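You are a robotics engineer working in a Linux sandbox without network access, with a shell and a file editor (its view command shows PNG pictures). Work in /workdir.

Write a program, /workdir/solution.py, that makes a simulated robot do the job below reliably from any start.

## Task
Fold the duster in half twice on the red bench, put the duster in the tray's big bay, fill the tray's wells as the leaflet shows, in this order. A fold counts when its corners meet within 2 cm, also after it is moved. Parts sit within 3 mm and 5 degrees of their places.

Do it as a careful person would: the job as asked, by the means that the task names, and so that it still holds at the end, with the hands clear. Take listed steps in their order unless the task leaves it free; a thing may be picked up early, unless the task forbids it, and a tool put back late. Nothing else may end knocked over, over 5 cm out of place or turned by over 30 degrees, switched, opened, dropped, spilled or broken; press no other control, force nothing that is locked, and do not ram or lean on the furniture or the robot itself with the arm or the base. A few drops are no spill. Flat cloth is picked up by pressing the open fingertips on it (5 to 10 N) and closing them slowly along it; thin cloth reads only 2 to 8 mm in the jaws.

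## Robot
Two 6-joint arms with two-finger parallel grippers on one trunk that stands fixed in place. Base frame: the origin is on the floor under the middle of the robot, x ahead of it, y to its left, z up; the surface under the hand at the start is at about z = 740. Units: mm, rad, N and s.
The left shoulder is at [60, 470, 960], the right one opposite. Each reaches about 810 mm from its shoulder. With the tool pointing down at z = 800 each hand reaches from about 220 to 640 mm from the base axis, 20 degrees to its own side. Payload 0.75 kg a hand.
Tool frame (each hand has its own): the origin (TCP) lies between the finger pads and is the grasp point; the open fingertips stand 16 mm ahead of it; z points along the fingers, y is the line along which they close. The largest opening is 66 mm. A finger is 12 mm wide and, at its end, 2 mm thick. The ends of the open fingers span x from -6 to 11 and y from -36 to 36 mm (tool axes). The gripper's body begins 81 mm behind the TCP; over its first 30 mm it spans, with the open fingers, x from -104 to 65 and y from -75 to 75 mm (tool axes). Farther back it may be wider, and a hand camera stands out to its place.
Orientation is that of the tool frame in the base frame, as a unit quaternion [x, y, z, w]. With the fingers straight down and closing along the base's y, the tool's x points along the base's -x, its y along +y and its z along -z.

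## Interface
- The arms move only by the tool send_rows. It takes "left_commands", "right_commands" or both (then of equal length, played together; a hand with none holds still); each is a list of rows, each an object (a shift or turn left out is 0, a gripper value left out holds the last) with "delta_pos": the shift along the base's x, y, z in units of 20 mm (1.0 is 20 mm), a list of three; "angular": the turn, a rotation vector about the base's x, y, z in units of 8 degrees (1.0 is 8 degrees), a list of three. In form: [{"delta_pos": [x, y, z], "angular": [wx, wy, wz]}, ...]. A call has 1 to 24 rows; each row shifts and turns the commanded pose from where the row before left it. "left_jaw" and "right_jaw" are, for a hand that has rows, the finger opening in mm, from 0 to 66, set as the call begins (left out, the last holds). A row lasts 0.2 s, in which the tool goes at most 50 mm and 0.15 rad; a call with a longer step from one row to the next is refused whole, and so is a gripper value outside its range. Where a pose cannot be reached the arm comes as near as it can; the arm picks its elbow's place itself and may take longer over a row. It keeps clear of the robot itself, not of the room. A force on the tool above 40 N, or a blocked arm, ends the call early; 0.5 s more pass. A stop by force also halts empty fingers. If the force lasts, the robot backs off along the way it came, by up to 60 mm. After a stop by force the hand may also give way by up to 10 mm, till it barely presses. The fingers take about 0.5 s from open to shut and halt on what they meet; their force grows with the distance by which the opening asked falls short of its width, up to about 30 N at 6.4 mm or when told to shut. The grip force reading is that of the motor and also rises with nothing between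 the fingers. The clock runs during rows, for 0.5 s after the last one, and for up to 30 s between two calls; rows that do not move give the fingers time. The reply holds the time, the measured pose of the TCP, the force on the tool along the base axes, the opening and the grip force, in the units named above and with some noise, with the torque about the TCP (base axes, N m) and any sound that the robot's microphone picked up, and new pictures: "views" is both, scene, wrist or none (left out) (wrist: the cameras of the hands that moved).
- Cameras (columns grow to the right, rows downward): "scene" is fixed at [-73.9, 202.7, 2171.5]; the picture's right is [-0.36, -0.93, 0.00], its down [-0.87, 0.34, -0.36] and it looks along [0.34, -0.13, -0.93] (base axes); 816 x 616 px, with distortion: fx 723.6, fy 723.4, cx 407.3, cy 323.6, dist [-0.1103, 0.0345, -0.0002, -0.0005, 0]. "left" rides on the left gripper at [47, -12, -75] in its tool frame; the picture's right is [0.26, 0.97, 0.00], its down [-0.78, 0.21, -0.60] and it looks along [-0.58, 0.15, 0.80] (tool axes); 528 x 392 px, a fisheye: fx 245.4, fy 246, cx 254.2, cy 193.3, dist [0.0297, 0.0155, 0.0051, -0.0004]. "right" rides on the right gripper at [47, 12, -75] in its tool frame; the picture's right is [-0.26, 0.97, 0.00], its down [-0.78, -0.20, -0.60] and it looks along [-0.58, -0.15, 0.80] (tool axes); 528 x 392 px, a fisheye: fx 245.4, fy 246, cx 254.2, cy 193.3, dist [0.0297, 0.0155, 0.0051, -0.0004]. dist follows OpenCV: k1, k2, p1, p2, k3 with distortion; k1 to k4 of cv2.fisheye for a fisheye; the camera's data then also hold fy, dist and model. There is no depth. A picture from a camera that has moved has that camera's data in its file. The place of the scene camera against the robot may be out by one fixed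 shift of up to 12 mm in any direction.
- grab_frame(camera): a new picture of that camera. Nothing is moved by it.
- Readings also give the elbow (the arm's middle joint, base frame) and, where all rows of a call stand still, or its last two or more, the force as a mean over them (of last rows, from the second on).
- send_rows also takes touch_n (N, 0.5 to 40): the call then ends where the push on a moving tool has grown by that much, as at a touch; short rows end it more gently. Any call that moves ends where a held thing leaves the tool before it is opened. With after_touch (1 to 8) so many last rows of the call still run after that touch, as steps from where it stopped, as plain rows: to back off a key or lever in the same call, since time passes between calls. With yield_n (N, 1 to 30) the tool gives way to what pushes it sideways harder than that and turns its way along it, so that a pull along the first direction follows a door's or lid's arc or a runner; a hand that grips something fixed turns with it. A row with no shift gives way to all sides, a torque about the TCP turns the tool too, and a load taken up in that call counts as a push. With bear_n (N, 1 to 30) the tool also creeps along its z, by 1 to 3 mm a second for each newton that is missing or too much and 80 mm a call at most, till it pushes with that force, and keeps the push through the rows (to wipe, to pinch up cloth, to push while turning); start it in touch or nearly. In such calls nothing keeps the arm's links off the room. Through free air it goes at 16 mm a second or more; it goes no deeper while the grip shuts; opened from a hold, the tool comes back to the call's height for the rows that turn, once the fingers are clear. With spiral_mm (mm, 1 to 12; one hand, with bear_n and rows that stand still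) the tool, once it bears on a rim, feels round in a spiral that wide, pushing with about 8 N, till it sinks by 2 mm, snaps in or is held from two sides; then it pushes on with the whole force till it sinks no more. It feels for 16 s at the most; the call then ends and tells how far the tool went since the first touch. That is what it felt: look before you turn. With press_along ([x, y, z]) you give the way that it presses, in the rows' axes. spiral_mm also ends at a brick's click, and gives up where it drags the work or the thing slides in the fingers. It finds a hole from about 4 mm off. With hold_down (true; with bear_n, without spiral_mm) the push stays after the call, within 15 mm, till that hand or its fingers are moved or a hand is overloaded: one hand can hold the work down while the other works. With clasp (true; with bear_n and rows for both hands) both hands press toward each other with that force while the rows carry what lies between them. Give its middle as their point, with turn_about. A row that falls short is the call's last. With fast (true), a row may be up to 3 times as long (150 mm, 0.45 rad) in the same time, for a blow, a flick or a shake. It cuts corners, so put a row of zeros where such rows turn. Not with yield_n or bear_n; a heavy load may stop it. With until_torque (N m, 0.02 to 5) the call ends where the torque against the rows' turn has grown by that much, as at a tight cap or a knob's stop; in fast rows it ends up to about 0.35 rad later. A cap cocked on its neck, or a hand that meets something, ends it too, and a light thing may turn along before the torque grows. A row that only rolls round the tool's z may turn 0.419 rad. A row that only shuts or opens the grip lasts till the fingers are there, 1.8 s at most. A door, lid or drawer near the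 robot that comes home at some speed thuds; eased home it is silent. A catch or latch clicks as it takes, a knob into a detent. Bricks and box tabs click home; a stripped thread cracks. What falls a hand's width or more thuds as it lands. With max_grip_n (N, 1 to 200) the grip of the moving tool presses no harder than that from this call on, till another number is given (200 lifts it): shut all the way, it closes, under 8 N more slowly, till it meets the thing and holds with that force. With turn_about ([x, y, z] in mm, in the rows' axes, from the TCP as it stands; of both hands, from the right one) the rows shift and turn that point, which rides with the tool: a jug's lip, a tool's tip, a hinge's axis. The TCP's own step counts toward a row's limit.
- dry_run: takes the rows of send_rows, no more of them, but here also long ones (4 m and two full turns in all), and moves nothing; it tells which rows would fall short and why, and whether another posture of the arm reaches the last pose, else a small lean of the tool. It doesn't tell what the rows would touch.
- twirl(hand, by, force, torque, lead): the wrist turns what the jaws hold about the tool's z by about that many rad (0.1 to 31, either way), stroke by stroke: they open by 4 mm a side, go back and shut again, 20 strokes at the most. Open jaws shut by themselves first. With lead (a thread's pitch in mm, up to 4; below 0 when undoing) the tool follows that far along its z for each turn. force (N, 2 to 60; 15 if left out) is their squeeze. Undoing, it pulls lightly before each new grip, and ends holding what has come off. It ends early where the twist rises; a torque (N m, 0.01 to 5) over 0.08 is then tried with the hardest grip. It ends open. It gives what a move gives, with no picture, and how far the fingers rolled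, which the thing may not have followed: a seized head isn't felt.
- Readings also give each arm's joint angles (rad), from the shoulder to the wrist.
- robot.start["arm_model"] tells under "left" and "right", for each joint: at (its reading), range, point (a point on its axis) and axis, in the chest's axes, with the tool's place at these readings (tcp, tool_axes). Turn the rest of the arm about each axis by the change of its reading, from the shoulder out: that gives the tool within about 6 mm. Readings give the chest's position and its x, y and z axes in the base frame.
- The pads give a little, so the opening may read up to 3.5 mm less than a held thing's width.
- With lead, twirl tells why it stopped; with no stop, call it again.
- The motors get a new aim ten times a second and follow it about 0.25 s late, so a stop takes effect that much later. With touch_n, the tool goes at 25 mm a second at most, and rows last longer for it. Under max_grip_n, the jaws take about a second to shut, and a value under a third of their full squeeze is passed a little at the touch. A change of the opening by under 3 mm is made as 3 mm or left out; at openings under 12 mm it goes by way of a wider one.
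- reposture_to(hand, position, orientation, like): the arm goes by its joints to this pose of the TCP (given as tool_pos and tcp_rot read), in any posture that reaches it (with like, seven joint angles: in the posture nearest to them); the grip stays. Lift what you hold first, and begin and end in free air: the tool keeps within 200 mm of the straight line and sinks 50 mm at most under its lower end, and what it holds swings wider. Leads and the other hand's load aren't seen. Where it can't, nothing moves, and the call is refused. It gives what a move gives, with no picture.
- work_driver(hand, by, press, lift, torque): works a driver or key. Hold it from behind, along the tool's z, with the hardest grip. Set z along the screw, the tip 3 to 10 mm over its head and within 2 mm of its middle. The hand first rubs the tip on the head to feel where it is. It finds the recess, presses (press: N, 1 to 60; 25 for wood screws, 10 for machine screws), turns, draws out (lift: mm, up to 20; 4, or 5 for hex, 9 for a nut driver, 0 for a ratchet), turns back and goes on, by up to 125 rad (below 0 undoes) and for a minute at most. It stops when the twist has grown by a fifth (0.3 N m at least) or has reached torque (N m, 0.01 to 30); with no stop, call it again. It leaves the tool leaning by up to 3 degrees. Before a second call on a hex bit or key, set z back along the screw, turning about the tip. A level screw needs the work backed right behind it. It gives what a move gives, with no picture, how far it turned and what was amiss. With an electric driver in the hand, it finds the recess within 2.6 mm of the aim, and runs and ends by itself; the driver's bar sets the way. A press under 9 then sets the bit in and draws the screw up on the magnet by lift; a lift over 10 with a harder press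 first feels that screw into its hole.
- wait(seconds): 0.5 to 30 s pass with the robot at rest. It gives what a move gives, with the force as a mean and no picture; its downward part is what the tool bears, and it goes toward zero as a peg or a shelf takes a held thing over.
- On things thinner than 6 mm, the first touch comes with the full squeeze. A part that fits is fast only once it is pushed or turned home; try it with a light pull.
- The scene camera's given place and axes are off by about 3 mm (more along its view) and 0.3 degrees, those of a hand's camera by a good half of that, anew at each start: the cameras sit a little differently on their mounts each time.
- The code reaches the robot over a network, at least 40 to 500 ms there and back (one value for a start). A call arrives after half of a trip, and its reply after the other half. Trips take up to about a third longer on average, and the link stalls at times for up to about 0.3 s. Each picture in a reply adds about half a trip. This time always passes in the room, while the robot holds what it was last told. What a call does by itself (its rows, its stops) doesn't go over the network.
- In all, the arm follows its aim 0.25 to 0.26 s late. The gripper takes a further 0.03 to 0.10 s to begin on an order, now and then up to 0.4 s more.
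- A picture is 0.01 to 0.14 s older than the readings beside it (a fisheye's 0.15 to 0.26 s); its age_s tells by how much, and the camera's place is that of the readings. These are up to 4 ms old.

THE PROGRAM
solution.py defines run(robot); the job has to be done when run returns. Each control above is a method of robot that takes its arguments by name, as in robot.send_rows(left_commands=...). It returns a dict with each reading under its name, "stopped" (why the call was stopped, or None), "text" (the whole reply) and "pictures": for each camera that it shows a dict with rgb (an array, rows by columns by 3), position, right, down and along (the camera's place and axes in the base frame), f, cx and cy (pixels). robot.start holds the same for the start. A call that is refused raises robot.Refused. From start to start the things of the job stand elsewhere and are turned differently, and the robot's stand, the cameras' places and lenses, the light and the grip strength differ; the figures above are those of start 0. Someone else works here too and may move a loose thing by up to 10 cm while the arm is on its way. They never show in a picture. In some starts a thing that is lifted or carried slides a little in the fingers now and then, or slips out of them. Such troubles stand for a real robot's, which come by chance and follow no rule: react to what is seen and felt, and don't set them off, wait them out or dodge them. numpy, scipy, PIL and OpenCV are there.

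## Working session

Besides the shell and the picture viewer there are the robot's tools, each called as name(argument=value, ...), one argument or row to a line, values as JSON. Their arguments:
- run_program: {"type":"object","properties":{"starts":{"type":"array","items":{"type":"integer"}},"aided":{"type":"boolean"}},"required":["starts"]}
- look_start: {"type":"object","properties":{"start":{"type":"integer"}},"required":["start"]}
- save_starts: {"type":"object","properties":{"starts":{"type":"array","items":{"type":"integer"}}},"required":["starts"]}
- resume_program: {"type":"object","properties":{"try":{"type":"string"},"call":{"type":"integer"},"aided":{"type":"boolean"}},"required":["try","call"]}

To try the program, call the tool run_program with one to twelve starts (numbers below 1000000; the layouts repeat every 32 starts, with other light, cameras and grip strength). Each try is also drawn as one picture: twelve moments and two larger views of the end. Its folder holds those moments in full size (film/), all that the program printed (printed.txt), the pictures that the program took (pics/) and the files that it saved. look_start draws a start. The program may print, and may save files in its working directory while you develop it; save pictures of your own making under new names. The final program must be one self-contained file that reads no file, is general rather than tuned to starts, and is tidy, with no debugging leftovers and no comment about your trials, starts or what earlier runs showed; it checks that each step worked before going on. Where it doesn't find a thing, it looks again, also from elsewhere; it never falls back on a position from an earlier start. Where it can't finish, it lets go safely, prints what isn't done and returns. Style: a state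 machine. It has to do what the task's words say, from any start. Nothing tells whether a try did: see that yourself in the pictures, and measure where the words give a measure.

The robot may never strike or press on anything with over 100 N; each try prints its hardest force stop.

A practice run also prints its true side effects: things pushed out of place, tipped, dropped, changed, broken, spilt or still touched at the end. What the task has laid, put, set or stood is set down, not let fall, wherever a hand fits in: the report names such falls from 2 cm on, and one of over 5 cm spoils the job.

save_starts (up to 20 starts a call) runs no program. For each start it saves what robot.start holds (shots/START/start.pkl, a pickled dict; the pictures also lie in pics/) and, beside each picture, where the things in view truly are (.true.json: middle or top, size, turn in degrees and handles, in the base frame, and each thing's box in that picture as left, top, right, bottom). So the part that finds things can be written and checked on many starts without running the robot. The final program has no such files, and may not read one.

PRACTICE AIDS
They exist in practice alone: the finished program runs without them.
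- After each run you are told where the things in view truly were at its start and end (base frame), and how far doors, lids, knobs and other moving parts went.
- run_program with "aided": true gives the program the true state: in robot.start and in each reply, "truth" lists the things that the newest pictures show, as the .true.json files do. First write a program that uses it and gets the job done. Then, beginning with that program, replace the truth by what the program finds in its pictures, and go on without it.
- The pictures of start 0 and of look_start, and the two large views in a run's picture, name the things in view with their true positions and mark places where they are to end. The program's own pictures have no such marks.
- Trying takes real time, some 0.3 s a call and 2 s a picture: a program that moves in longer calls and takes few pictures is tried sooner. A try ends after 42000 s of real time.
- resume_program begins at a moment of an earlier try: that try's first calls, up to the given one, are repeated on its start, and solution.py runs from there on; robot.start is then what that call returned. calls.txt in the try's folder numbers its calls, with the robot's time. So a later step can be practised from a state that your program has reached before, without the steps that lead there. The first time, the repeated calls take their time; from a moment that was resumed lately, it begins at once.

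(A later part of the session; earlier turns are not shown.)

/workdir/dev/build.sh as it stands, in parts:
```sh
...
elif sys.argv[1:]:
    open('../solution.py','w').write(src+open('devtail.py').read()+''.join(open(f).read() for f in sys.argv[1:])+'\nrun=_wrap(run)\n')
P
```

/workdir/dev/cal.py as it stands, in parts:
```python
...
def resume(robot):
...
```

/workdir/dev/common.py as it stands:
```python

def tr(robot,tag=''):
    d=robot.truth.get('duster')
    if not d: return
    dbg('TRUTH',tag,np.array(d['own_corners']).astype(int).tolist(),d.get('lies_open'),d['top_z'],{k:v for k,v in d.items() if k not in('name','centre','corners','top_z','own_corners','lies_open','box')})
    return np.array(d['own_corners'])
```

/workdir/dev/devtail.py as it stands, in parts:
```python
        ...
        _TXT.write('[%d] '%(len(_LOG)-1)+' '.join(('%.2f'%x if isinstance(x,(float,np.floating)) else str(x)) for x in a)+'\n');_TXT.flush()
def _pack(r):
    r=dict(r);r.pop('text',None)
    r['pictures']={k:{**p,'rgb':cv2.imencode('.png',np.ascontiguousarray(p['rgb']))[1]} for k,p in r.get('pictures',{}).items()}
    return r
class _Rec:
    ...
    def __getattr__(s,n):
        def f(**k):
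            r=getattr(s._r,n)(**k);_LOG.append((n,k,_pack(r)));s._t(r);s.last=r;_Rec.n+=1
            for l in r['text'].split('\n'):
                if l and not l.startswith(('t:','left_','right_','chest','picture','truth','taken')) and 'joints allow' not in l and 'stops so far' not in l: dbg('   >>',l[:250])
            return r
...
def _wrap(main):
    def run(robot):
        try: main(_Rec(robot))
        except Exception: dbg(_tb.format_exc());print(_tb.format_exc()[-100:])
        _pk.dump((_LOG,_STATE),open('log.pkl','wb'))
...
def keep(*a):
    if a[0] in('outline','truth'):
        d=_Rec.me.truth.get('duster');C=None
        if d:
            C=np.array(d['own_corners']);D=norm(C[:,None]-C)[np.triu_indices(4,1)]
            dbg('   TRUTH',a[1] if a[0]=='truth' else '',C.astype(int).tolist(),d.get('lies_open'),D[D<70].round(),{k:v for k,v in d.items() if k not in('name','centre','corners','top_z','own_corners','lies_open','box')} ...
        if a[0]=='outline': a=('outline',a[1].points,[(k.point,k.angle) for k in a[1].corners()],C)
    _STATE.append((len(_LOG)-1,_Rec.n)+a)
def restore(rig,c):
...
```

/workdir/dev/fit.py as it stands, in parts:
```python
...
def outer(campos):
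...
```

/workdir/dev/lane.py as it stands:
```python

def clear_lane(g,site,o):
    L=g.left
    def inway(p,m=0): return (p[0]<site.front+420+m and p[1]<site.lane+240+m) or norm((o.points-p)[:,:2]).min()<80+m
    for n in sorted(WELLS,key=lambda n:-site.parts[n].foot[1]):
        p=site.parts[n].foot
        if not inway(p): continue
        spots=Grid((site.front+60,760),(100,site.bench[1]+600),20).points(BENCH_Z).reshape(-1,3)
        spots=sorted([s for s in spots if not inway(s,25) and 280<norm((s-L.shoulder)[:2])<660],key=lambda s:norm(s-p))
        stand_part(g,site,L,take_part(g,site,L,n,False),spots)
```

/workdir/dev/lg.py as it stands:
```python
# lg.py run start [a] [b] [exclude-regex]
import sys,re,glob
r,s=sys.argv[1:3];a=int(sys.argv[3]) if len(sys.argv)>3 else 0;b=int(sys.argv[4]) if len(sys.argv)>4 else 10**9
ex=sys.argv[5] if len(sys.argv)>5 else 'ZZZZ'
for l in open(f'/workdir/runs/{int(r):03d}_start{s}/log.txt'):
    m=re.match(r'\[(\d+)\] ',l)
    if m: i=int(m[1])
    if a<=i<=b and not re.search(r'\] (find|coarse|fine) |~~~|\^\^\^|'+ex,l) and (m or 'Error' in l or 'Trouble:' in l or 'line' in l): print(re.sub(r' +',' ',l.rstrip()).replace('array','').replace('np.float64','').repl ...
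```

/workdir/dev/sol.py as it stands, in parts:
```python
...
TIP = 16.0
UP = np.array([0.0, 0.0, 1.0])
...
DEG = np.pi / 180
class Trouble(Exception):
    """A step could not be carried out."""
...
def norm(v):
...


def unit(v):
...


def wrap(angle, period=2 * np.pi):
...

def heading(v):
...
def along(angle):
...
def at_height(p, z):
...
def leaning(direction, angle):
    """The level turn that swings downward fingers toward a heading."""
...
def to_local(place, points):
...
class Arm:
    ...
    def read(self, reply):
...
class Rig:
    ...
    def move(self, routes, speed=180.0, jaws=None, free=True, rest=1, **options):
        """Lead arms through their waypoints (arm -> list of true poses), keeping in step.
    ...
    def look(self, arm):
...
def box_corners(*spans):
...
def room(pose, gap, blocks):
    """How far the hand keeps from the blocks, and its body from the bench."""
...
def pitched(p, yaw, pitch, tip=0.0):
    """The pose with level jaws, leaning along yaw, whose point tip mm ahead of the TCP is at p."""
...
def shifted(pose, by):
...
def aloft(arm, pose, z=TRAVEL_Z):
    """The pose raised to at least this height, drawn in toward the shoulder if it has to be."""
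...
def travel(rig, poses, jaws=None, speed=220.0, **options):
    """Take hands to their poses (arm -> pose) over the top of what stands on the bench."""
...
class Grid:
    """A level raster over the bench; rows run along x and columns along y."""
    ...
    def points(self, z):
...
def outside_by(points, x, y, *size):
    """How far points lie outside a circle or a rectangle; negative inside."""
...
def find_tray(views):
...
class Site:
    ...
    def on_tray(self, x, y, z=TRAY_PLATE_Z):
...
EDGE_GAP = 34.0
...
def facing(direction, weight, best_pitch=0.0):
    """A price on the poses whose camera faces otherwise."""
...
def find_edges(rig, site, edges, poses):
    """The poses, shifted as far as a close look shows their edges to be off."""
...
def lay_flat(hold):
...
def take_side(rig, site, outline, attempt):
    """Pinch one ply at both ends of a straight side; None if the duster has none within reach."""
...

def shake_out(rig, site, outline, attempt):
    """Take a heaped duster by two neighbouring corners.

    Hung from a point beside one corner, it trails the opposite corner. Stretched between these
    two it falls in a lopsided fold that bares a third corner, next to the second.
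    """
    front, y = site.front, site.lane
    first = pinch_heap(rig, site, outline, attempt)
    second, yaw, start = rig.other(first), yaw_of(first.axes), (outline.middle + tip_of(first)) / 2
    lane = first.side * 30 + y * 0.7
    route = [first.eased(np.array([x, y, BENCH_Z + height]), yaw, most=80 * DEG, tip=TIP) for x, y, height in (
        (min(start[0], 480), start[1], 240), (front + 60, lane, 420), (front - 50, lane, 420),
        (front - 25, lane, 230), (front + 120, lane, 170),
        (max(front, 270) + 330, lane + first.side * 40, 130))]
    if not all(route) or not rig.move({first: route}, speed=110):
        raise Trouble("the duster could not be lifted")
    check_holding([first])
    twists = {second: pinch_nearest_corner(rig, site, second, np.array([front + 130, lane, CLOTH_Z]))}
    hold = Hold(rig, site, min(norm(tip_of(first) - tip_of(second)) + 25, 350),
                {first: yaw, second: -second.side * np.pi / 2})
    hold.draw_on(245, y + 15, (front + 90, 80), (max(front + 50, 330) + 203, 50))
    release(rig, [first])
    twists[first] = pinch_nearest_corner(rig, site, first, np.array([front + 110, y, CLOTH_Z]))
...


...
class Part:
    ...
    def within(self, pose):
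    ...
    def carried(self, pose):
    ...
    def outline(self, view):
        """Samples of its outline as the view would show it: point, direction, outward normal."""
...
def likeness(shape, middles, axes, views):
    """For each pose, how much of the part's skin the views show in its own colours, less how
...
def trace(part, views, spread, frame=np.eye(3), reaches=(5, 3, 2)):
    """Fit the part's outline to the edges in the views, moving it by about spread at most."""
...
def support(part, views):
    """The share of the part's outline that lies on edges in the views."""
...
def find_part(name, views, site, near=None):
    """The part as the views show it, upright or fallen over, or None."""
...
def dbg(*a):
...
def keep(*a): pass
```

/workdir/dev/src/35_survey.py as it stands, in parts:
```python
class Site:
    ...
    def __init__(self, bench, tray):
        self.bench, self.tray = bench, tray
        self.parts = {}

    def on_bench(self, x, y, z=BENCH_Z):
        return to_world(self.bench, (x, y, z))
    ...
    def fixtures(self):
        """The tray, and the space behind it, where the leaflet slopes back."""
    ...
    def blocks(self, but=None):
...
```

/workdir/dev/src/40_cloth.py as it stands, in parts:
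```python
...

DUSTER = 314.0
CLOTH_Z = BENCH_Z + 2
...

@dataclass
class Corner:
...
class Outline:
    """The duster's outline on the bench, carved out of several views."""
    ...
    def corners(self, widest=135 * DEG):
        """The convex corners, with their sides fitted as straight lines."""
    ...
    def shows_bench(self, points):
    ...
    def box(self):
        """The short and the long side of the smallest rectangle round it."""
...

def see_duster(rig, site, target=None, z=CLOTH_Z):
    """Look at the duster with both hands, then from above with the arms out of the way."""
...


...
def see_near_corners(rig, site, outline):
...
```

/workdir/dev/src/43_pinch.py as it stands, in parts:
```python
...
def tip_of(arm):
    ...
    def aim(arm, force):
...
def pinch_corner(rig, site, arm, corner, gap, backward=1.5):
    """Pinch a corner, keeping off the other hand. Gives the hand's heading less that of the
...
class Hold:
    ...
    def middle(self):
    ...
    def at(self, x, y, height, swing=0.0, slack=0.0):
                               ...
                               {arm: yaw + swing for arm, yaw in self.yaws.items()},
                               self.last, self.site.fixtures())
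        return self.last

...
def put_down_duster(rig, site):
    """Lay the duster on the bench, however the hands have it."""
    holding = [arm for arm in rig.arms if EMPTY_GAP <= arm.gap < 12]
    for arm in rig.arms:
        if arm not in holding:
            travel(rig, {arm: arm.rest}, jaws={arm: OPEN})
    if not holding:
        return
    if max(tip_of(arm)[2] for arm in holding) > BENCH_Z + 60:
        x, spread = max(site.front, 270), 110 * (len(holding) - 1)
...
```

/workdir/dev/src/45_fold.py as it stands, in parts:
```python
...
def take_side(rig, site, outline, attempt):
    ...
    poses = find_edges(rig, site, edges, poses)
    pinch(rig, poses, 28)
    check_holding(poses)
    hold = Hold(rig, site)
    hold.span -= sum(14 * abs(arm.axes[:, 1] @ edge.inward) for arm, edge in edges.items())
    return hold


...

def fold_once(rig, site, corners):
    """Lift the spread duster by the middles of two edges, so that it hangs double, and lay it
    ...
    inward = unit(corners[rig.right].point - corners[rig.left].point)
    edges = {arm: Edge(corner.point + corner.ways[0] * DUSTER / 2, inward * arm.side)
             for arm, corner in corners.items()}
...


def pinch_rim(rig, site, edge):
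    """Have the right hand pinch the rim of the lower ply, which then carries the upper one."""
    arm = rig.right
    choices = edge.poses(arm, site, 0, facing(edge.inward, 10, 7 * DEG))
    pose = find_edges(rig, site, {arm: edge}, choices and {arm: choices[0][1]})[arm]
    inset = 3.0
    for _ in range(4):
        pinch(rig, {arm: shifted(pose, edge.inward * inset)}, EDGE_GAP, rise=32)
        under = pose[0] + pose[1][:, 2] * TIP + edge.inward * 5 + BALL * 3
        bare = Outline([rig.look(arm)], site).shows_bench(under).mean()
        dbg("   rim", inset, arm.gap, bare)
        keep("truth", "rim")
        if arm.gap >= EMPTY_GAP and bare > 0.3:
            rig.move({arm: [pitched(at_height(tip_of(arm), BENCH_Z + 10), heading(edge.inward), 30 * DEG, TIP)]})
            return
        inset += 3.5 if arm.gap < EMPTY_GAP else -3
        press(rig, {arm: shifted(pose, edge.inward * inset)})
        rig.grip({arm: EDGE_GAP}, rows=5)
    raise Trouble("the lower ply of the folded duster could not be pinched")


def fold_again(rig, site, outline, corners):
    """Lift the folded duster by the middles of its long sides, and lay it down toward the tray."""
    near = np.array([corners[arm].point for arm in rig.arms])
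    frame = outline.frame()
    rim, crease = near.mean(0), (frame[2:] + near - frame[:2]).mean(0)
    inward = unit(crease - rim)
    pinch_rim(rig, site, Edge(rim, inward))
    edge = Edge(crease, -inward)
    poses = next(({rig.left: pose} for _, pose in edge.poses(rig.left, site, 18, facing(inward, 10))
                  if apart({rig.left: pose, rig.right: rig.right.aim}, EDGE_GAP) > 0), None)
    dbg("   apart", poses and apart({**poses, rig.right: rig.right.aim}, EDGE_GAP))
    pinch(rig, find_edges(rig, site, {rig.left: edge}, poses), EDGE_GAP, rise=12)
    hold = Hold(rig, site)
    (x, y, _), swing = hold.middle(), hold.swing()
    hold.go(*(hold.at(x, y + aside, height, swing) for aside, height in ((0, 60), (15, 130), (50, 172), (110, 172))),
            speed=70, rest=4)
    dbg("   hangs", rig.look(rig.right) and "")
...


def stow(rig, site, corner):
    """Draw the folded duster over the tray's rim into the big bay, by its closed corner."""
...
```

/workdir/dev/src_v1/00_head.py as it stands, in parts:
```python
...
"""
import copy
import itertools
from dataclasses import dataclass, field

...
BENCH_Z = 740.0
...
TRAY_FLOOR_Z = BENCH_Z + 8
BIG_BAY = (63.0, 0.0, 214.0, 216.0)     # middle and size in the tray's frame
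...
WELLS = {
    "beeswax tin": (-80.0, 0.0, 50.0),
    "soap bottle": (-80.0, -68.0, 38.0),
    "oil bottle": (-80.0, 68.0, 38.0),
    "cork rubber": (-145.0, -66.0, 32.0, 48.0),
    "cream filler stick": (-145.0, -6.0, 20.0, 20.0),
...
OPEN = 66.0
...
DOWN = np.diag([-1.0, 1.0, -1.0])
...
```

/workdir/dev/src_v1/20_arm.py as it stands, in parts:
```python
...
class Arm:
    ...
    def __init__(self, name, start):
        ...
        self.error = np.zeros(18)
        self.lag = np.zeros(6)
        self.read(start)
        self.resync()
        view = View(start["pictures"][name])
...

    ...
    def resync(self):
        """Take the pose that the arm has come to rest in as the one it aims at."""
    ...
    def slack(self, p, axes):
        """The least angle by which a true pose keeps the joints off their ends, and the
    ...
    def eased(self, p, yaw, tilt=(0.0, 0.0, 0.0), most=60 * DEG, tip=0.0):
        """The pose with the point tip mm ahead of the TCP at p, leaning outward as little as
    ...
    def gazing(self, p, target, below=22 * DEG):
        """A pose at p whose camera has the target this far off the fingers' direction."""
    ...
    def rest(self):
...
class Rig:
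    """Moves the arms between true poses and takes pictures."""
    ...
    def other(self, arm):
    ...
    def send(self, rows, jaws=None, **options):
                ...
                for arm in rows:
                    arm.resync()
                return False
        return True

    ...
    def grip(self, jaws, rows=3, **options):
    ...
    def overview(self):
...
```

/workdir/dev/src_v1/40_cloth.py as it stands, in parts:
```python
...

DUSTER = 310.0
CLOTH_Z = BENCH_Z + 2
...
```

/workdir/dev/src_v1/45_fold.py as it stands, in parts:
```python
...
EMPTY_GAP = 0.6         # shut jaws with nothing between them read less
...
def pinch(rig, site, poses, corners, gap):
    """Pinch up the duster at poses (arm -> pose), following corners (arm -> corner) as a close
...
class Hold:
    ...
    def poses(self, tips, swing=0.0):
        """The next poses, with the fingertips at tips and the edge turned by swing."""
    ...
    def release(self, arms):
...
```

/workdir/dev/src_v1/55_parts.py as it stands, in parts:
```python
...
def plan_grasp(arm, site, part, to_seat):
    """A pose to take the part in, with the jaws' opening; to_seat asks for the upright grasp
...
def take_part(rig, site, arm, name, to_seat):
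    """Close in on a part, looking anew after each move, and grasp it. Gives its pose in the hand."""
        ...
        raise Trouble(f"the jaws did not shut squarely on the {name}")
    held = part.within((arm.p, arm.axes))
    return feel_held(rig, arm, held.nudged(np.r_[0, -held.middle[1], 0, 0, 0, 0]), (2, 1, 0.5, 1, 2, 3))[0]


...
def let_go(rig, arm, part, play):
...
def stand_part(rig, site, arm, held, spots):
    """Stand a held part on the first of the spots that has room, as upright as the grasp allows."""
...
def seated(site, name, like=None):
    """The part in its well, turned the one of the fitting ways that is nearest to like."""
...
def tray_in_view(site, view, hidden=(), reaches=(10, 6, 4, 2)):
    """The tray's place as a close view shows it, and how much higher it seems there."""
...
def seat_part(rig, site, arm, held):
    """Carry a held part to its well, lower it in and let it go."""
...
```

View /workdir/tmp/a.png

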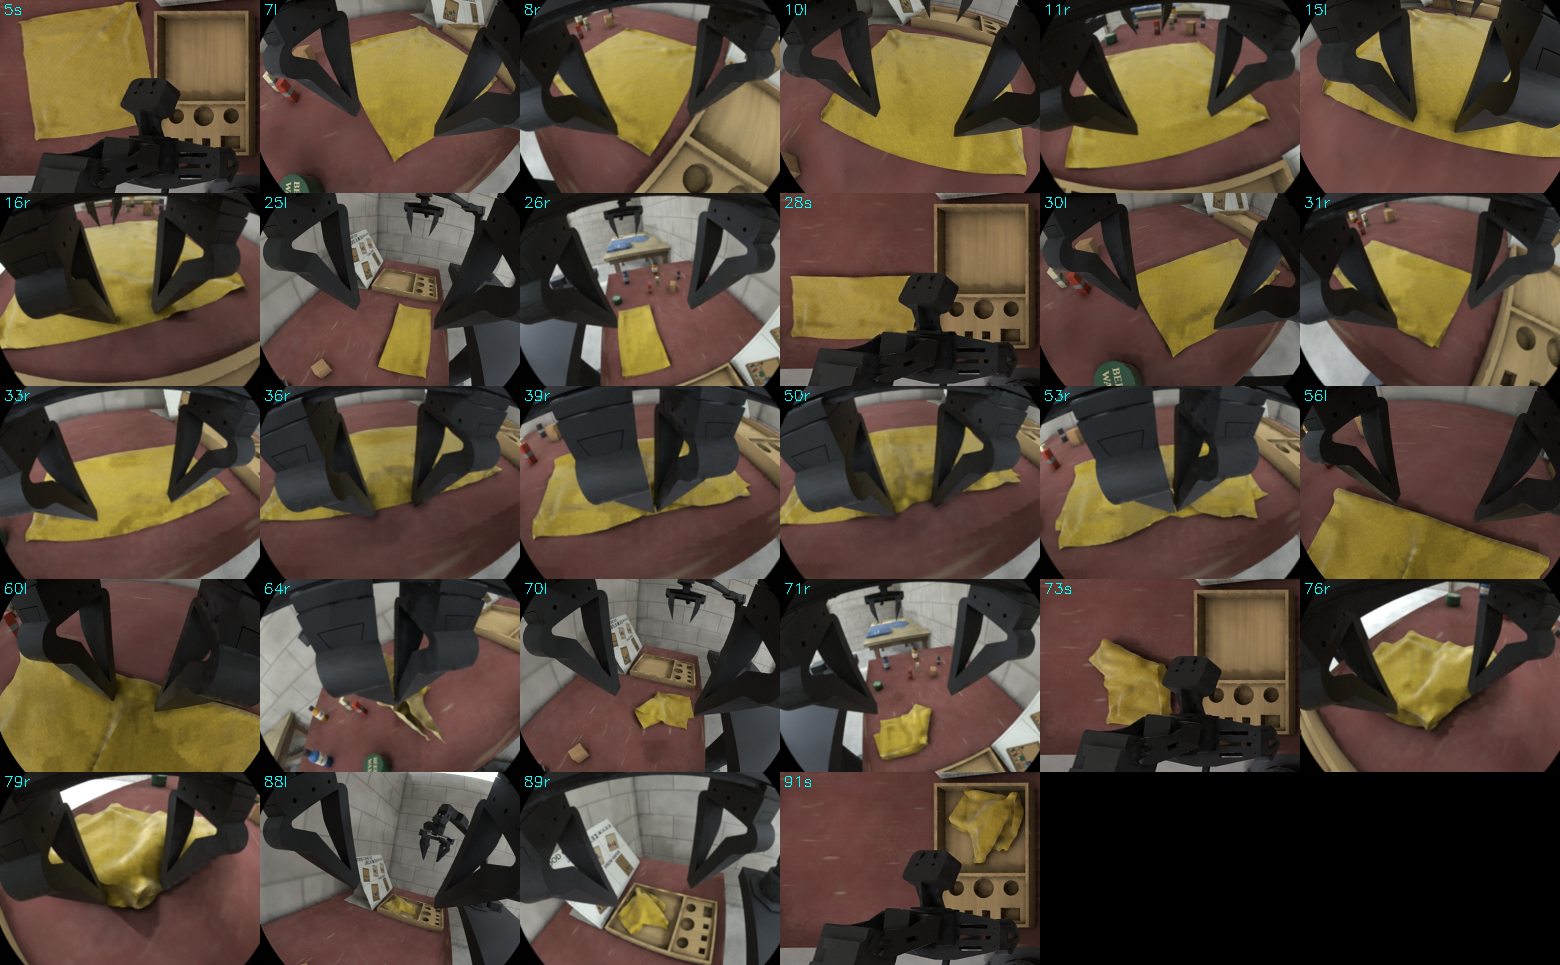

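```bash
cd /workdir/dev && python3 - <<'P'
s=open('src/45_fold.py').read()
a=s.index('def pinch_rim');b=s.index('def fold_again')
s=s[:a]+'''def pinch_rim(rig, site, edge):
    """Have the right hand pinch the rim of the lower ply, which then carries the upper one.

    Where the hand sees the lower ply still lying under what it lifted, it lays that back.
    """
    arm, inward = rig.right, edge.inward
    choices = edge.poses(arm, site, 0, facing(inward, 10, 7 * DEG))
    pose = find_edges(rig, site, {arm: edge}, choices and {arm: choices[0][1]})[arm]
    start, rim = pose[0] + pose[1][:, 2] * TIP, 0.0

    def leaning_back(depth, height):
        return pitched(start + inward * depth + UP * height, heading(inward), 30 * DEG, TIP)

    for _ in range(4):
        pinch(rig, {arm: shifted(pose, inward * (rim + 4))}, EDGE_GAP, rise=14)
        if arm.gap < EMPTY_GAP:
            rim += 3
            continue
        rig.move({arm: [leaning_back(rim + 6, 30)]}, rest=2)
        depths, asides = box_corners(np.arange(rim - 12, rim + 30), np.arange(-9, 10, 3)).T
        bare = Outline([rig.look(arm)], site).shows_bench(
            start + np.outer(depths, inward) + np.outer(asides, np.cross(UP, inward)))
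        lower = max(depths[bare], default=rim)
        dbg("   rim", rim, arm.gap, lower)
        keep("truth", "rim")
        if lower > rim + 21:
            rig.move({arm: [leaning_back(rim + 4, 12)]})
            return
        rim = lower
        rig.move({arm: [leaning_back(rim + 20, 8)]}, speed=50)
        release(rig, [arm])
        dbg("   laid back", rig.look(arm) and "")
        keep("truth", "back")
    raise Trouble("the lower ply of the folded duster could not be pinched")


'''+s[b:]
s=s.replace('corner.ways[0] * DUSTER / 2,','corner.ways[0] * (DUSTER - RIM) / 2,').replace('def fold_once','RIM = 5.0\n\n\ndef fold_once')
s=s.replace('pinch(rig, poses, 28)','pinch(rig, poses, EDGE_GAP)').replace('sum(14 * abs','sum(EDGE_GAP / 2 * abs')
open('src/45_fold.py','w').write(s)
s=open('src/40_cloth.py').read().replace('DUSTER = 314.0','DUSTER = 310.0');open('src/40_cloth.py','w').write(s)
P
cat > exp24.py <<'P'

def run(robot):
    g,site=resume(robot)
    o=see_duster(g,site)
    fold_again(g,site,o,see_near_corners(g,site,o))
    o=see_duster(g,site);dbg('CALL',_Rec.n)
    stow(g,site,max(o.corners(),key=lambda k:k.point[0]-k.point[1]))
    see_duster(g,site,site.on_tray(63,0),755)
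P
./build.sh common.py cal.py exp24.py
```

```text
(no output)
```

resume_program(
  try="038_start24",
  call=226,
  aided=true,
)

```text
start 24: the program ran to its end; ended at 608 s after 68 calls; force stops 0; side effects: none; picture: runs/039_start24/film.png
truly, at the start (base frame, mm): duster middle [451.0, 9.0, 758.0], its own corners [[377.0, 108.0, 741.0], [442.0, 40.0, 741.0], [514.0, -133.0, 741.0], [383.0, 34.0, 747.0]], 27% lying open; red bench top [590.0, 0.0, 740.0], turned -90.0 degrees; tray's big bay top [531.0, -305.0, 748.0], turned -90.0 degrees; oil bottle middle [587.0, 505.0, 785.0], turned 15.0 degrees; beeswax tin middle [322.0, 267.0, 758.0], turned 168.0 degrees; soap bottle middle [384.0, 448.0, 785.0], turned -89.0 degrees; black filler stick middle [712.0, 379.0, 768.0], turned 149.0 degrees; red filler stick middle [492.0, 252.0, 768.0], turned 163.0 degrees; cream filler stick middle [612.0, 178.0, 768.0], turned 69.0 degrees; cork rubber middle [630.0, 272.0, 765.0], turned 65.0 degrees; wooden kit tray middle [468.0, -305.0, 756.0], turned -90.0 degrees
truly, at the end (base frame, mm): duster middle [558.0, -324.0, 757.0], its own corners [[487.0, -249.0, 751.0], [483.0, -251.0, 749.0], [493.0, -243.0, 758.0], [501.0, -240.0, 752.0]], 23% lying open; red bench top [590.0, 0.0, 740.0], turned -90.0 degrees; tray's big bay top [531.0, -305.0, 748.0], turned -90.0 degrees; oil bottle middle [587.0, 505.0, 785.0], turned 15.0 degrees; beeswax tin middle [322.0, 267.0, 758.0], turned 168.0 degrees; soap bottle middle [384.0, 448.0, 785.0], turned -89.0 degrees; black filler stick middle [712.0, 379.0, 768.0], turned 149.0 degrees; red filler stick middle [503.0, 292.0, 768.0], turned 158.0 degrees; cream filler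 stick middle [564.0, 352.0, 768.0], turned 76.0 degrees; cork rubber middle [630.0, 272.0, 765.0], turned 65.0 degrees; wooden kit tray middle [468.0, -305.0, 756.0], turned -90.0 degrees
```

```bash
cd /workdir/dev && python3 lg.py 39 24 0 999 '  press ' && python3 v1.py 39 24 10 99
```

```text
[5] see 0.53 [165.1 318. ] [(316,-117,102),(469,-108,91),(466,200,92),(311,202,80)]
[5] frame [[315.0,201.0],[312.0,-116.0],[471.0,-108.0],[467.0,202.0]]
[5] TRUTH [[326,-124,745],[320,-116,752],[321,194,743],[324,193,741]] 0.49 [12. 4.]
[7] near corner left [311.9 195.9 742. ] [-3.4 -5.1 0. ] 0.71
[8] near corner right [ 316.4 -112.2 742. ] [4.5 4.1 0. ] 1.82
[10] edge right [-8. -0.2 0. ]
[13] pressed [('r',2,7,([1. ,1.3,1. ]),([ 0.,2.,10.]),'')]
[15] pinched [1.2] [([309.9,41.9,750.2])]
[17] rim 0.00 1.20 8.00
[17] TRUTH rim [[318,-115,745],[298,-96,744],[305,181,741],[319,189,741]] 0.49 [28. 16.]
[21] laid back
[21] TRUTH back [[319,-116,746],[297,-92,743],[305,180,741],[320,188,741]] 0.48 [33. 17.]
[25] pressed [('r',2,7,([0.1,0.5,1.2]),([-2.,-3.,12.]),'')]
[27] pinched [1.2] [([317.6,39.4,748.4])]
[29] rim 8.00 1.20 37.00
[29] TRUTH rim [[305,-101,746],[287,-74,744],[297,169,741],[307,170,741]] 0.45 [33. 10.]
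[30] apart 13.49
[32] edge left [-8.5 -0.2 0. ]
[35] pressed [('l',2,1,([-1.9,1.8,-1.6]),([-4.,5.,9.]),'')]
[37] pinched [1.6] [([439.8,48.7,744.6])]
[38] go [(1.6,([441.,156.,915.]),-1,13),(1.0,([319.,152.,912.]),1,36)]
[39] hangs
[39] TRUTH hangs [[320,144,770],[310,115,795],[335,157,765],[343,142,773]] 0.10 [40. 20. 23. 57. 48. 19.]
[41] go [(1.6,([442.,-86.,752.]),17,34),(0.8,([319.,-87.,745.]),-4,28)]
[48] see 0.27 [166.1 171.9] [(313,-104,104),(463,-89,101),(471,53,103),(311,56,106)]
[48] frame [[303.0,56.0],[309.0,-107.0],[462.0,-91.0],[475.0,60.0]]
[48] TRUTH [[315,38,741],[311,18,741],[323,54,747],[327,48,741]] 0.26 [20. 19. 16. 38. 34. 9.]
[48] CALL 50
[51] close look right [-1.1 3.6 0. ] 102
[54] pressed [('r',140,0,([-2. ,-1.5,0.9]),([-5.,-5.,10.]),'')]
[56] pinched [3.2] [([442. ,-74.5,752.2])]
[66] see 0.25 [162.3 173.7] [(480,-393,97),(630,-395,65),(618,-244,91),(594,-238,134),(487,-224,136)]
[66] frame [[477.0,-223.0],[477.0,-394.0],[633.0,-398.0],[639.0,-251.0]]
[66] TRUTH [[487,-249,751],[483,-251,749],[493,-243,758],[501,-240,752]] 0.23 [ 5. 11. 17. 16. 21. 10.]
```

View /workdir/tmp/a.png

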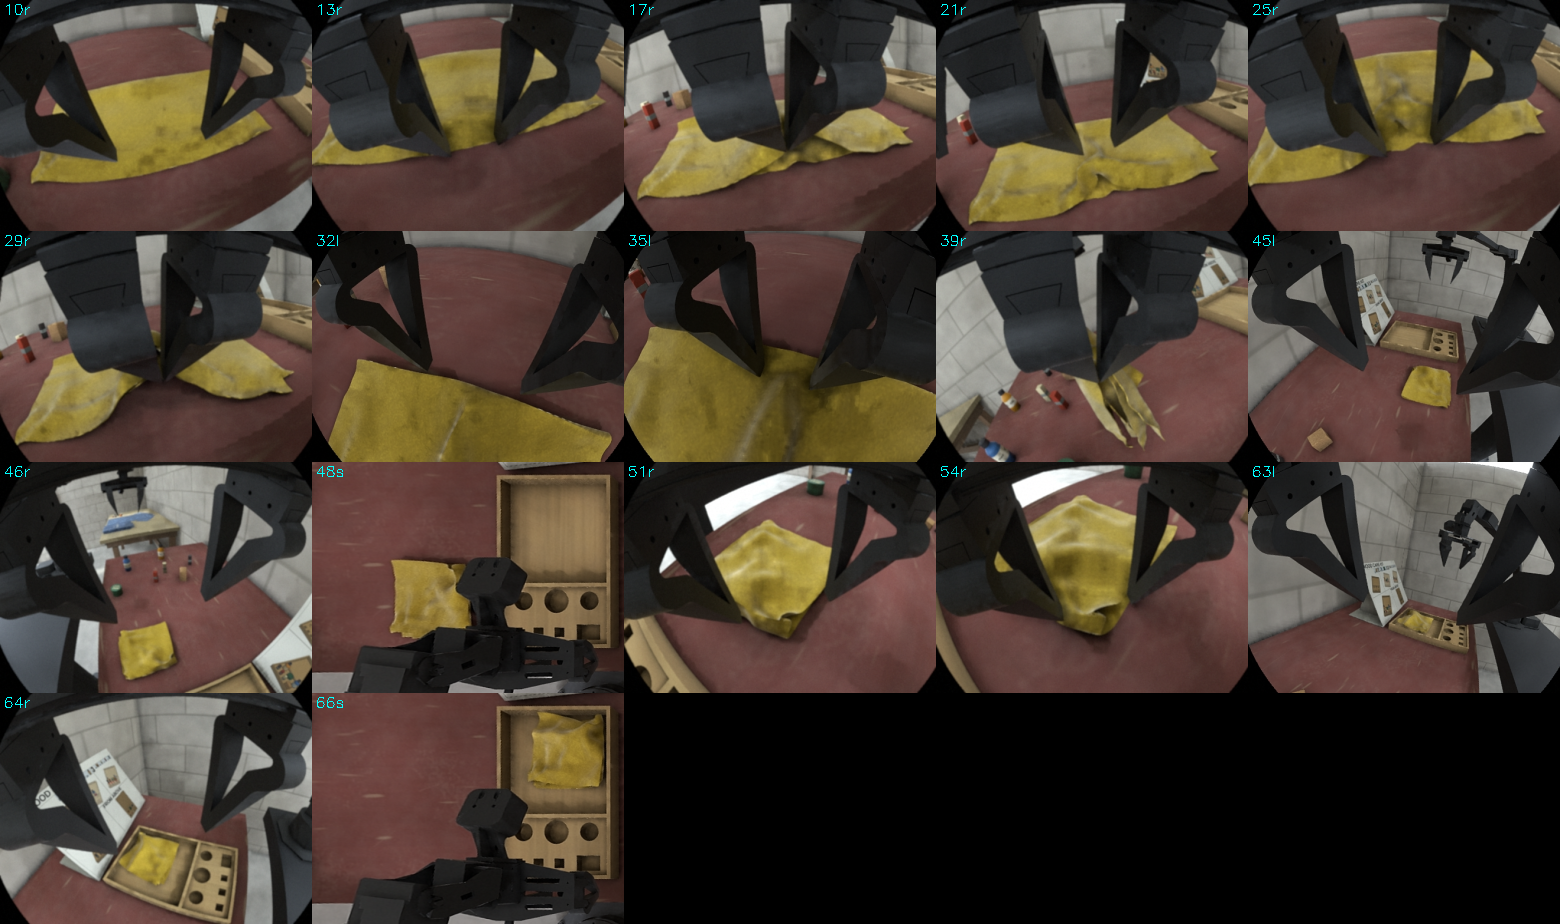

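```bash
cd /workdir/dev && cat > src/60_job.py <<'P'
# ---------------------------------------------------------------- keeping track

def follow_tray(rig, site):
    """Look whether the tray has been moved, and if so measure its new place."""
    place = find_tray([rig.overview()])
    if place is not None:
        place[2] = site.tray[2] + wrap(place[2] - site.tray[2], np.pi)
    dbg("tray check", place is not None and (place - site.tray) * [1, 1, 57.3])
    if place is None or norm(place[:2] - site.tray[:2]) < 9 and abs(place[2] - site.tray[2]) < 3 * DEG:
        return
    site.tray = place
    for spot in ((-110, 200, 930), (-190, 40, 920)):
        pose = rig.right.gazing(site.on_tray(*spot), site.on_tray(-100, 0))
        if pose:
            travel(rig, {rig.right: pose}, jaws={rig.right: OPEN})
            site.tray, _ = tray_in_view(site, rig.look(rig.right), reaches=(16, 10, 6, 4, 2))
    site.parts.update({name: seated(site, name) for name in site.filled})


def look_round(rig, site, turned):
    """Views of the whole bench; turned asks for other viewpoints than the usual ones."""
    views = []
    for x, y, yaw in ((360, 200, -25), (480, 300, 0), (330, 470, 10)):
        poses = {arm: arm.eased(np.array([x + 40 * turned, arm.side * y, 980.0 - 40 * turned]),
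                                arm.side * (yaw - 50 * turned) * DEG) for arm in rig.arms}
        travel(rig, poses, jaws=dict.fromkeys(poses, OPEN))
        views += [rig.look(arm) for arm in rig.arms]
    travel(rig, {arm: arm.rest for arm in rig.arms})
    return views + [rig.overview()]


def bench_spots(site, ys):
    return Grid((site.front + 55, 760), ys, 20).points(BENCH_Z).reshape(-1, 3)


def in_the_way(site, outline, point, margin=0.0):
    """Whether a part that stands here could be swept by the duster or the hands that hold it."""
    return (point[0] < site.front + 430 + margin and point[1] < site.lane + 260 + margin
            or norm((outline.points - point)[:, :2]).min() < 80 + margin)


def free_hands(rig, site):
    """Set down whatever the hands hold, and draw them back."""
    for arm in rig.arms:
        if arm.held and arm.gap > 10:
            try:
                stand_part(rig, site, arm, arm.held,
                           sorted(bench_spots(site, (-200, 500)), key=lambda spot: norm(spot - arm.p)))
            except Trouble:
                if arm.held:
                    rig.move({arm: [(at_height(arm.p, BENCH_Z + 25), arm.axes)]}, speed=25, touch_n=12)
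                    let_go(rig, arm, arm.held.carried(arm.aim), 14)
        arm.held = None
    put_down_duster(rig, site)


# ---------------------------------------------------------------- the state machine

class Job:
    """Each state is a method that does one step, checks it and names the next state."""

    # state: how often it may be tried (for each part), and the state that follows a Trouble
    STATES = {
        "survey": (2, "survey"),
        "find_parts": (10, "find_parts"),
        "read_duster": (60, "read_duster"),
        "clear_lane": (5, "find_parts"),
        "shake_out": (18, "read_duster"),
        "spread": (18, "read_duster"),
        "fold_once": (18, "read_duster"),
        "fold_again": (8, "read_duster"),
        "stow": (6, "check_bay"),
        "check_bay": (8, "read_duster"),
        "next_part": (30, "next_part"),
        "hand_over": (8, "find_parts"),
        "seat": (6, "find_parts"),
        "check_wells": (4, "check_wells"),
    }

    def __init__(self, robot):
        self.rig = Rig(robot)
        self.site = None
        self.views = []
        self.outline = None
        self.name = None        # the part in hand
        self.stowed = False
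        self.tries = collections.Counter()

    def tried(self, state):
        return self.tries[state, self.name]

    def survey(self):
        self.site, self.views = survey(self.rig)
        return "find_parts"

    def find_parts(self):
        site = self.site
        follow_tray(self.rig, site)
        wanted = [name for name in WELLS if name not in site.filled]
        for turned in (False, True):
            views, self.views = self.views or look_round(self.rig, site, turned), []
            for name in wanted:
                last = site.parts.pop(name, None)
                part = find_part(name, views, site, near=last and last.middle)
                if part:
                    site.parts[name] = part
            wanted = [name for name in wanted if name not in site.parts]
            if not wanted:
                break
        self.name = None
        return "next_part" if self.stowed else "read_duster"

    def read_duster(self):
        self.outline = see_duster(self.rig, self.site)
        return self.duster_step()

    def duster_step(self):
        blocking = [part for part in self.site.parts.values() if in_the_way(self.site, self.outline, part.middle)]
        self.name = max(blocking, key=lambda part: part.foot[1]).name if blocking else None
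        if blocking:
            return "clear_lane"
        return "fold_once" if is_spread(self.outline) else "spread"

    def clear_lane(self):
        rig, site, place = self.rig, self.site, self.site.parts[self.name].foot
        spots = [spot for spot in bench_spots(site, (100, site.bench[1] + 600))
                 if not in_the_way(site, self.outline, spot, 25)
                 and 280 < norm((spot - rig.left.shoulder)[:2]) < 660]
        stand_part(rig, site, rig.left, take_part(rig, site, rig.left, self.name, to_seat=False),
                   sorted(spots, key=lambda spot: norm(spot - place)))
        state = self.duster_step()
        return state if state == "clear_lane" else "read_duster"

    def spread(self):
        hold = take_side(self.rig, self.site, self.outline, self.tried("spread"))
        if hold is None:
            return "shake_out"
        lay_flat(hold)
        return "read_duster"

    def shake_out(self):
        lay_flat(shake_out(self.rig, self.site, self.outline, self.tried("shake_out") - 1))
        return "read_duster"

    def fold_once(self):
        corners = see_near_corners(self.rig, self.site, self.outline)
        if max(corner.blunt for corner in corners.values()) > 7:
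            return "spread"
        fold_once(self.rig, self.site, corners)
        self.outline = see_duster(self.rig, self.site)
        return "fold_again" if is_folded(self.outline, 1) else self.duster_step()

    def fold_again(self):
        corners = see_near_corners(self.rig, self.site, self.outline)
        fold_again(self.rig, self.site, self.outline, corners)
        self.outline = see_duster(self.rig, self.site)
        return "stow" if is_folded(self.outline, 2) else self.duster_step()

    def stow(self):
        follow_tray(self.rig, self.site)
        stow(self.rig, self.site, max(self.outline.corners(), key=lambda corner: corner.point @ [1, -1, 0]))
        return "check_bay"

    def check_bay(self):
        site = self.site
        self.outline = see_duster(self.rig, site, site.on_tray(*BIG_BAY[:2]), TRAY_FLOOR_Z + 6)
        beyond = outside_by(to_local(site.tray, self.outline.points), *BIG_BAY).max()
        dbg("bay", beyond)
        if max(self.outline.box()) > DUSTER / 2 + 45:
            return "read_duster"
        self.stowed = beyond < 8
        return "next_part" if self.stowed else "stow"

    def next_part(self):
        site = self.site
        self.name = next((name for name in WELLS if name not in site.filled), None)
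        if self.name is None:
            return "check_wells"
        if self.name not in site.parts:
            return "find_parts"
        part = site.parts[self.name]
        ready = part.lean < 10 * DEG and plan_grasp(self.rig.right, site, part, to_seat=True)
        return "seat" if ready else "hand_over"

    def hand_over(self):
        """Stand the part where the right hand, which alone reaches the wells, can take it upright."""
        rig, site = self.rig, self.site
        part = site.parts[self.name]
        arms = sorted(rig.arms, key=lambda arm: -arm.side * part.middle[1])
        arm = next((arm for arm in arms if plan_grasp(arm, site, part, to_seat=False)), arms[0])
        spots = [spot for spot in bench_spots(site, (-240, 60)) if rig.right.slack(spot + UP * 55, DOWN) > 0.08]
        travel(rig, {rig.other(arm): rig.other(arm).rest})
        stand_part(rig, site, arm, take_part(rig, site, arm, self.name, to_seat=False),
                   sorted(spots, key=lambda spot: norm(spot[:2] - [370, -20])))
        return "next_part"

    def seat(self):
        rig, site = self.rig, self.site
        travel(rig, {rig.left: rig.left.rest})
        follow_tray(rig, site)
        seat_part(rig, site, rig.right, take_part(rig, site, rig.right, self.name, to_seat=True))
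        if not sits_in_well(site, self.name, [rig.look(rig.right)]):
            raise Trouble(f"the {self.name} does not sit in its well")
        site.filled.append(self.name)
        return "next_part"

    def check_wells(self):
        rig, site, views = self.rig, self.site, []
        follow_tray(rig, site)
        for spot in ((-170, 150, 900), (-170, -110, 900)):
            pose = rig.right.gazing(site.on_tray(*spot), site.on_tray(-110, 0), below=8 * DEG)
            if pose:
                travel(rig, {rig.right: pose}, jaws={rig.right: OPEN})
                views.append(rig.look(rig.right))
        site.filled = [name for name in WELLS if sits_in_well(site, name, views)]
        return "done" if len(site.filled) == len(WELLS) else "find_parts"

    def undone(self):
        filled = self.site.filled if self.site else []
        return (([] if self.stowed else ["the duster is not folded and in the big bay"])
                + [f"the {name} is not in its well" for name in WELLS if name not in filled])

    def make_safe(self):
        try:
            if self.site:
                free_hands(self.rig, self.site)
        except (Trouble, self.rig.robot.Refused) as trouble:
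            print(f"freeing the hands: {trouble}")

    def work(self):
        state = "survey"
        while state != "done":
            limit, fallback = self.STATES[state]
            self.tries[state, self.name] += 1
            if self.tried(state) > limit:
                break
            keep("state", state, self.name)
            try:
                state = getattr(self, state)()
            except (Trouble, self.rig.robot.Refused) as trouble:
                print(f"{state}: {trouble}")
                self.make_safe()
                state = fallback
        self.make_safe()
        print("Not done: " + "; ".join(self.undone()) if self.undone() else "The kit is packed.")


def run(robot):
    Job(robot).work()
P
python3 - <<'P'
def sub(f,*pairs):
    s=open(f).read()
    for a,b in zip(pairs[::2],pairs[1::2]):
        assert a in s,(f,a);s=s.replace(a,b)
    open(f,'w').write(s)
open('ed.py','w').write('''def sub(f,*pairs):
    s=open(f).read()
    for a,b in zip(pairs[::2],pairs[1::2]):
        assert a in s,(f,a);s=s.replace(a,b)
    open(f,'w').write(s)
def cut(f,a,b,new):
    s=open(f).read();i=s.index(a);j=s.index(b,i) if b else len(s)
    open(f,'w').write(s[:i]+new+s[j:])
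''')
from ed import cut
sub('src/00_head.py','import copy','import collections\nimport copy','dataclass, field','dataclass')
sub('src/20_arm.py','        self.lag = np.zeros(6)\n','        self.lag = np.zeros(6)\n        self.held = None\n')
sub('src/35_survey.py','        self.parts = {}\n','        self.parts = {}\n        self.filled = []\n')
sub('src/40_cloth.py','def see_duster','''def is_spread(outline):
    """Whether it lies open, with a side toward the robot."""
    frame = outline.frame()
    sides = np.roll(frame, -1, 0) - frame
    return (outline.area > 0.82 * DUSTER ** 2 and abs(norm(sides[0]) - DUSTER - 3) < 14
            and abs(unit(sides[0])[0]) < 0.4 and abs(unit(sides[[1, 3]]) @ unit(sides[0])).max() < 0.15)


def is_folded(outline, times):
    """Whether its outline is that of a duster folded in half so many times."""
    excess = outline.box() - DUSTER / np.array([2, times])
    return outline.area > 0.88 * DUSTER ** 2 / 2 ** times and -12 < excess.min() and excess.max() < 28


def see_duster''')
sub('src/55_parts.py','''    held = part.within((arm.p, arm.axes))
    return feel''','''    held = arm.held = part.within((arm.p, arm.axes))
    return feel''','''rows=3)
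    arm.resync()
''','''rows=3)
    arm.held = None
    arm.resync()
''')
open('src/55_parts.py','a').write('''

def sits_in_well(site, name, views):
    """Whether the views show the part upright and home in its well."""
    home = seated(site, name)
    score = likeness(home.shape, home.middle[None], home.axes[None], views)[0]
    part = trace(home, views, (3, 3, 4, 3, 3, 3))
    dbg("sits", name, score, part.middle - home.middle, part.lean / DEG, support(home, views), support(part, views))
    keep("part", name)
    return score > 0.3 and norm(part.middle - home.middle) < 7 and part.lean < 8 * DEG
''')
cut('src/43_pinch.py','    holding = [arm for arm','    if not holding','''    holding = [arm for arm in rig.arms if EMPTY_GAP <= arm.gap < 12]
    for arm in rig.arms:
        if arm not in holding and norm(arm.p - arm.rest[0]) > 30:
            rig.grip({arm: arm.gap + 14})
            rig.move({arm: [aloft(arm, shifted(arm.aim, -arm.aim[1][:, 2] * 20))]}, speed=90)
            travel(rig, {arm: arm.rest}, jaws={arm: OPEN})
''')
sub('src/43_pinch.py','self.last, self.site.fixtures())','self.last, self.site.blocks() if height < 80 else self.site.fixtures())')
sub('devtail.py',"    _STATE.append(","""    if a[0]=='state': dbg('STATE',*a[1:],'call',_Rec.n,'t',round(getattr(_Rec.me,'tt',0)))
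    if a[0]=='part' and a[1] in _Rec.me.truth: t=_Rec.me.truth[a[1]];dbg('   TRUTH',t['centre'],t.get('yaw'),t.get('tilt'))
    _STATE.append(""","s.last=r;","s.last=r;s.tt=r.get('t',s.tt);","    n=0\n","    n=0;tt=0\n","def _pack(r):","_print=print\ndef print(*a): dbg('PRINT',*a)\ndef _pack(r):","print(_tb.format_exc()[-100:])","_print(_tb.format_exc()[-100:])")
P
cat > exp25.py <<'P'

class Job2(Job):
    cycles=0
    def peek(s):
        g=s.rig;F=s.outline.frame();L=g.left
        for yaw,h,t in((-45,70,0),(-45,35,25)):
            p=L.eased(F[0]+along(yaw*DEG)*(25 if not t else 20)+UP*h,yaw*DEG,leaning(yaw*DEG,t*DEG),tip=TIP)
            if p and room(p,OPEN,s.site.blocks())>5: travel(g,{L:p});g.look(L);keep('peek',F)
        travel(g,{L:L.rest})
    def stow(s):
        g,site=s.rig,s.site;R=g.right;s.cycles+=1;s.peek()
        C=max(s.outline.corners(),key=lambda k:k.point@[1,-1,0]);way=-C.inward
        yaw=heading(-way)+pinch_corner(g,site,R,C,50,0);end=at_height(tip_of(R),740);dbg('TIDY',s.cycles)
        g.move({R:[R.eased(end-way*b+UP*h,yaw,tip=TIP,most=80*DEG) for b,h in((60,110),(190,225))]},speed=70,rest=4);g.look(R);keep('truth','hung')
        g.move({R:[R.eased(end-way*b+UP*h,yaw,tip=TIP,most=80*DEG) for b,h in((170,190),(100,140),(20,70),(-50,12))]},speed=70)
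        release(g,[R]);s.outline=see_duster(g,site);s.peek()
        if s.cycles<2 and g.robot.tt<650: return s.duster_step()
        return Job.stow(s)
    def read_duster(s): return 'done' if s.rig.robot.tt>1000 else Job.read_duster(s)
    def next_part(s): return 'done'
def run(robot): Job2(robot).work()
P
./build.sh common.py exp25.py && python3 -c "import sol"
```

```text
(no output)
```

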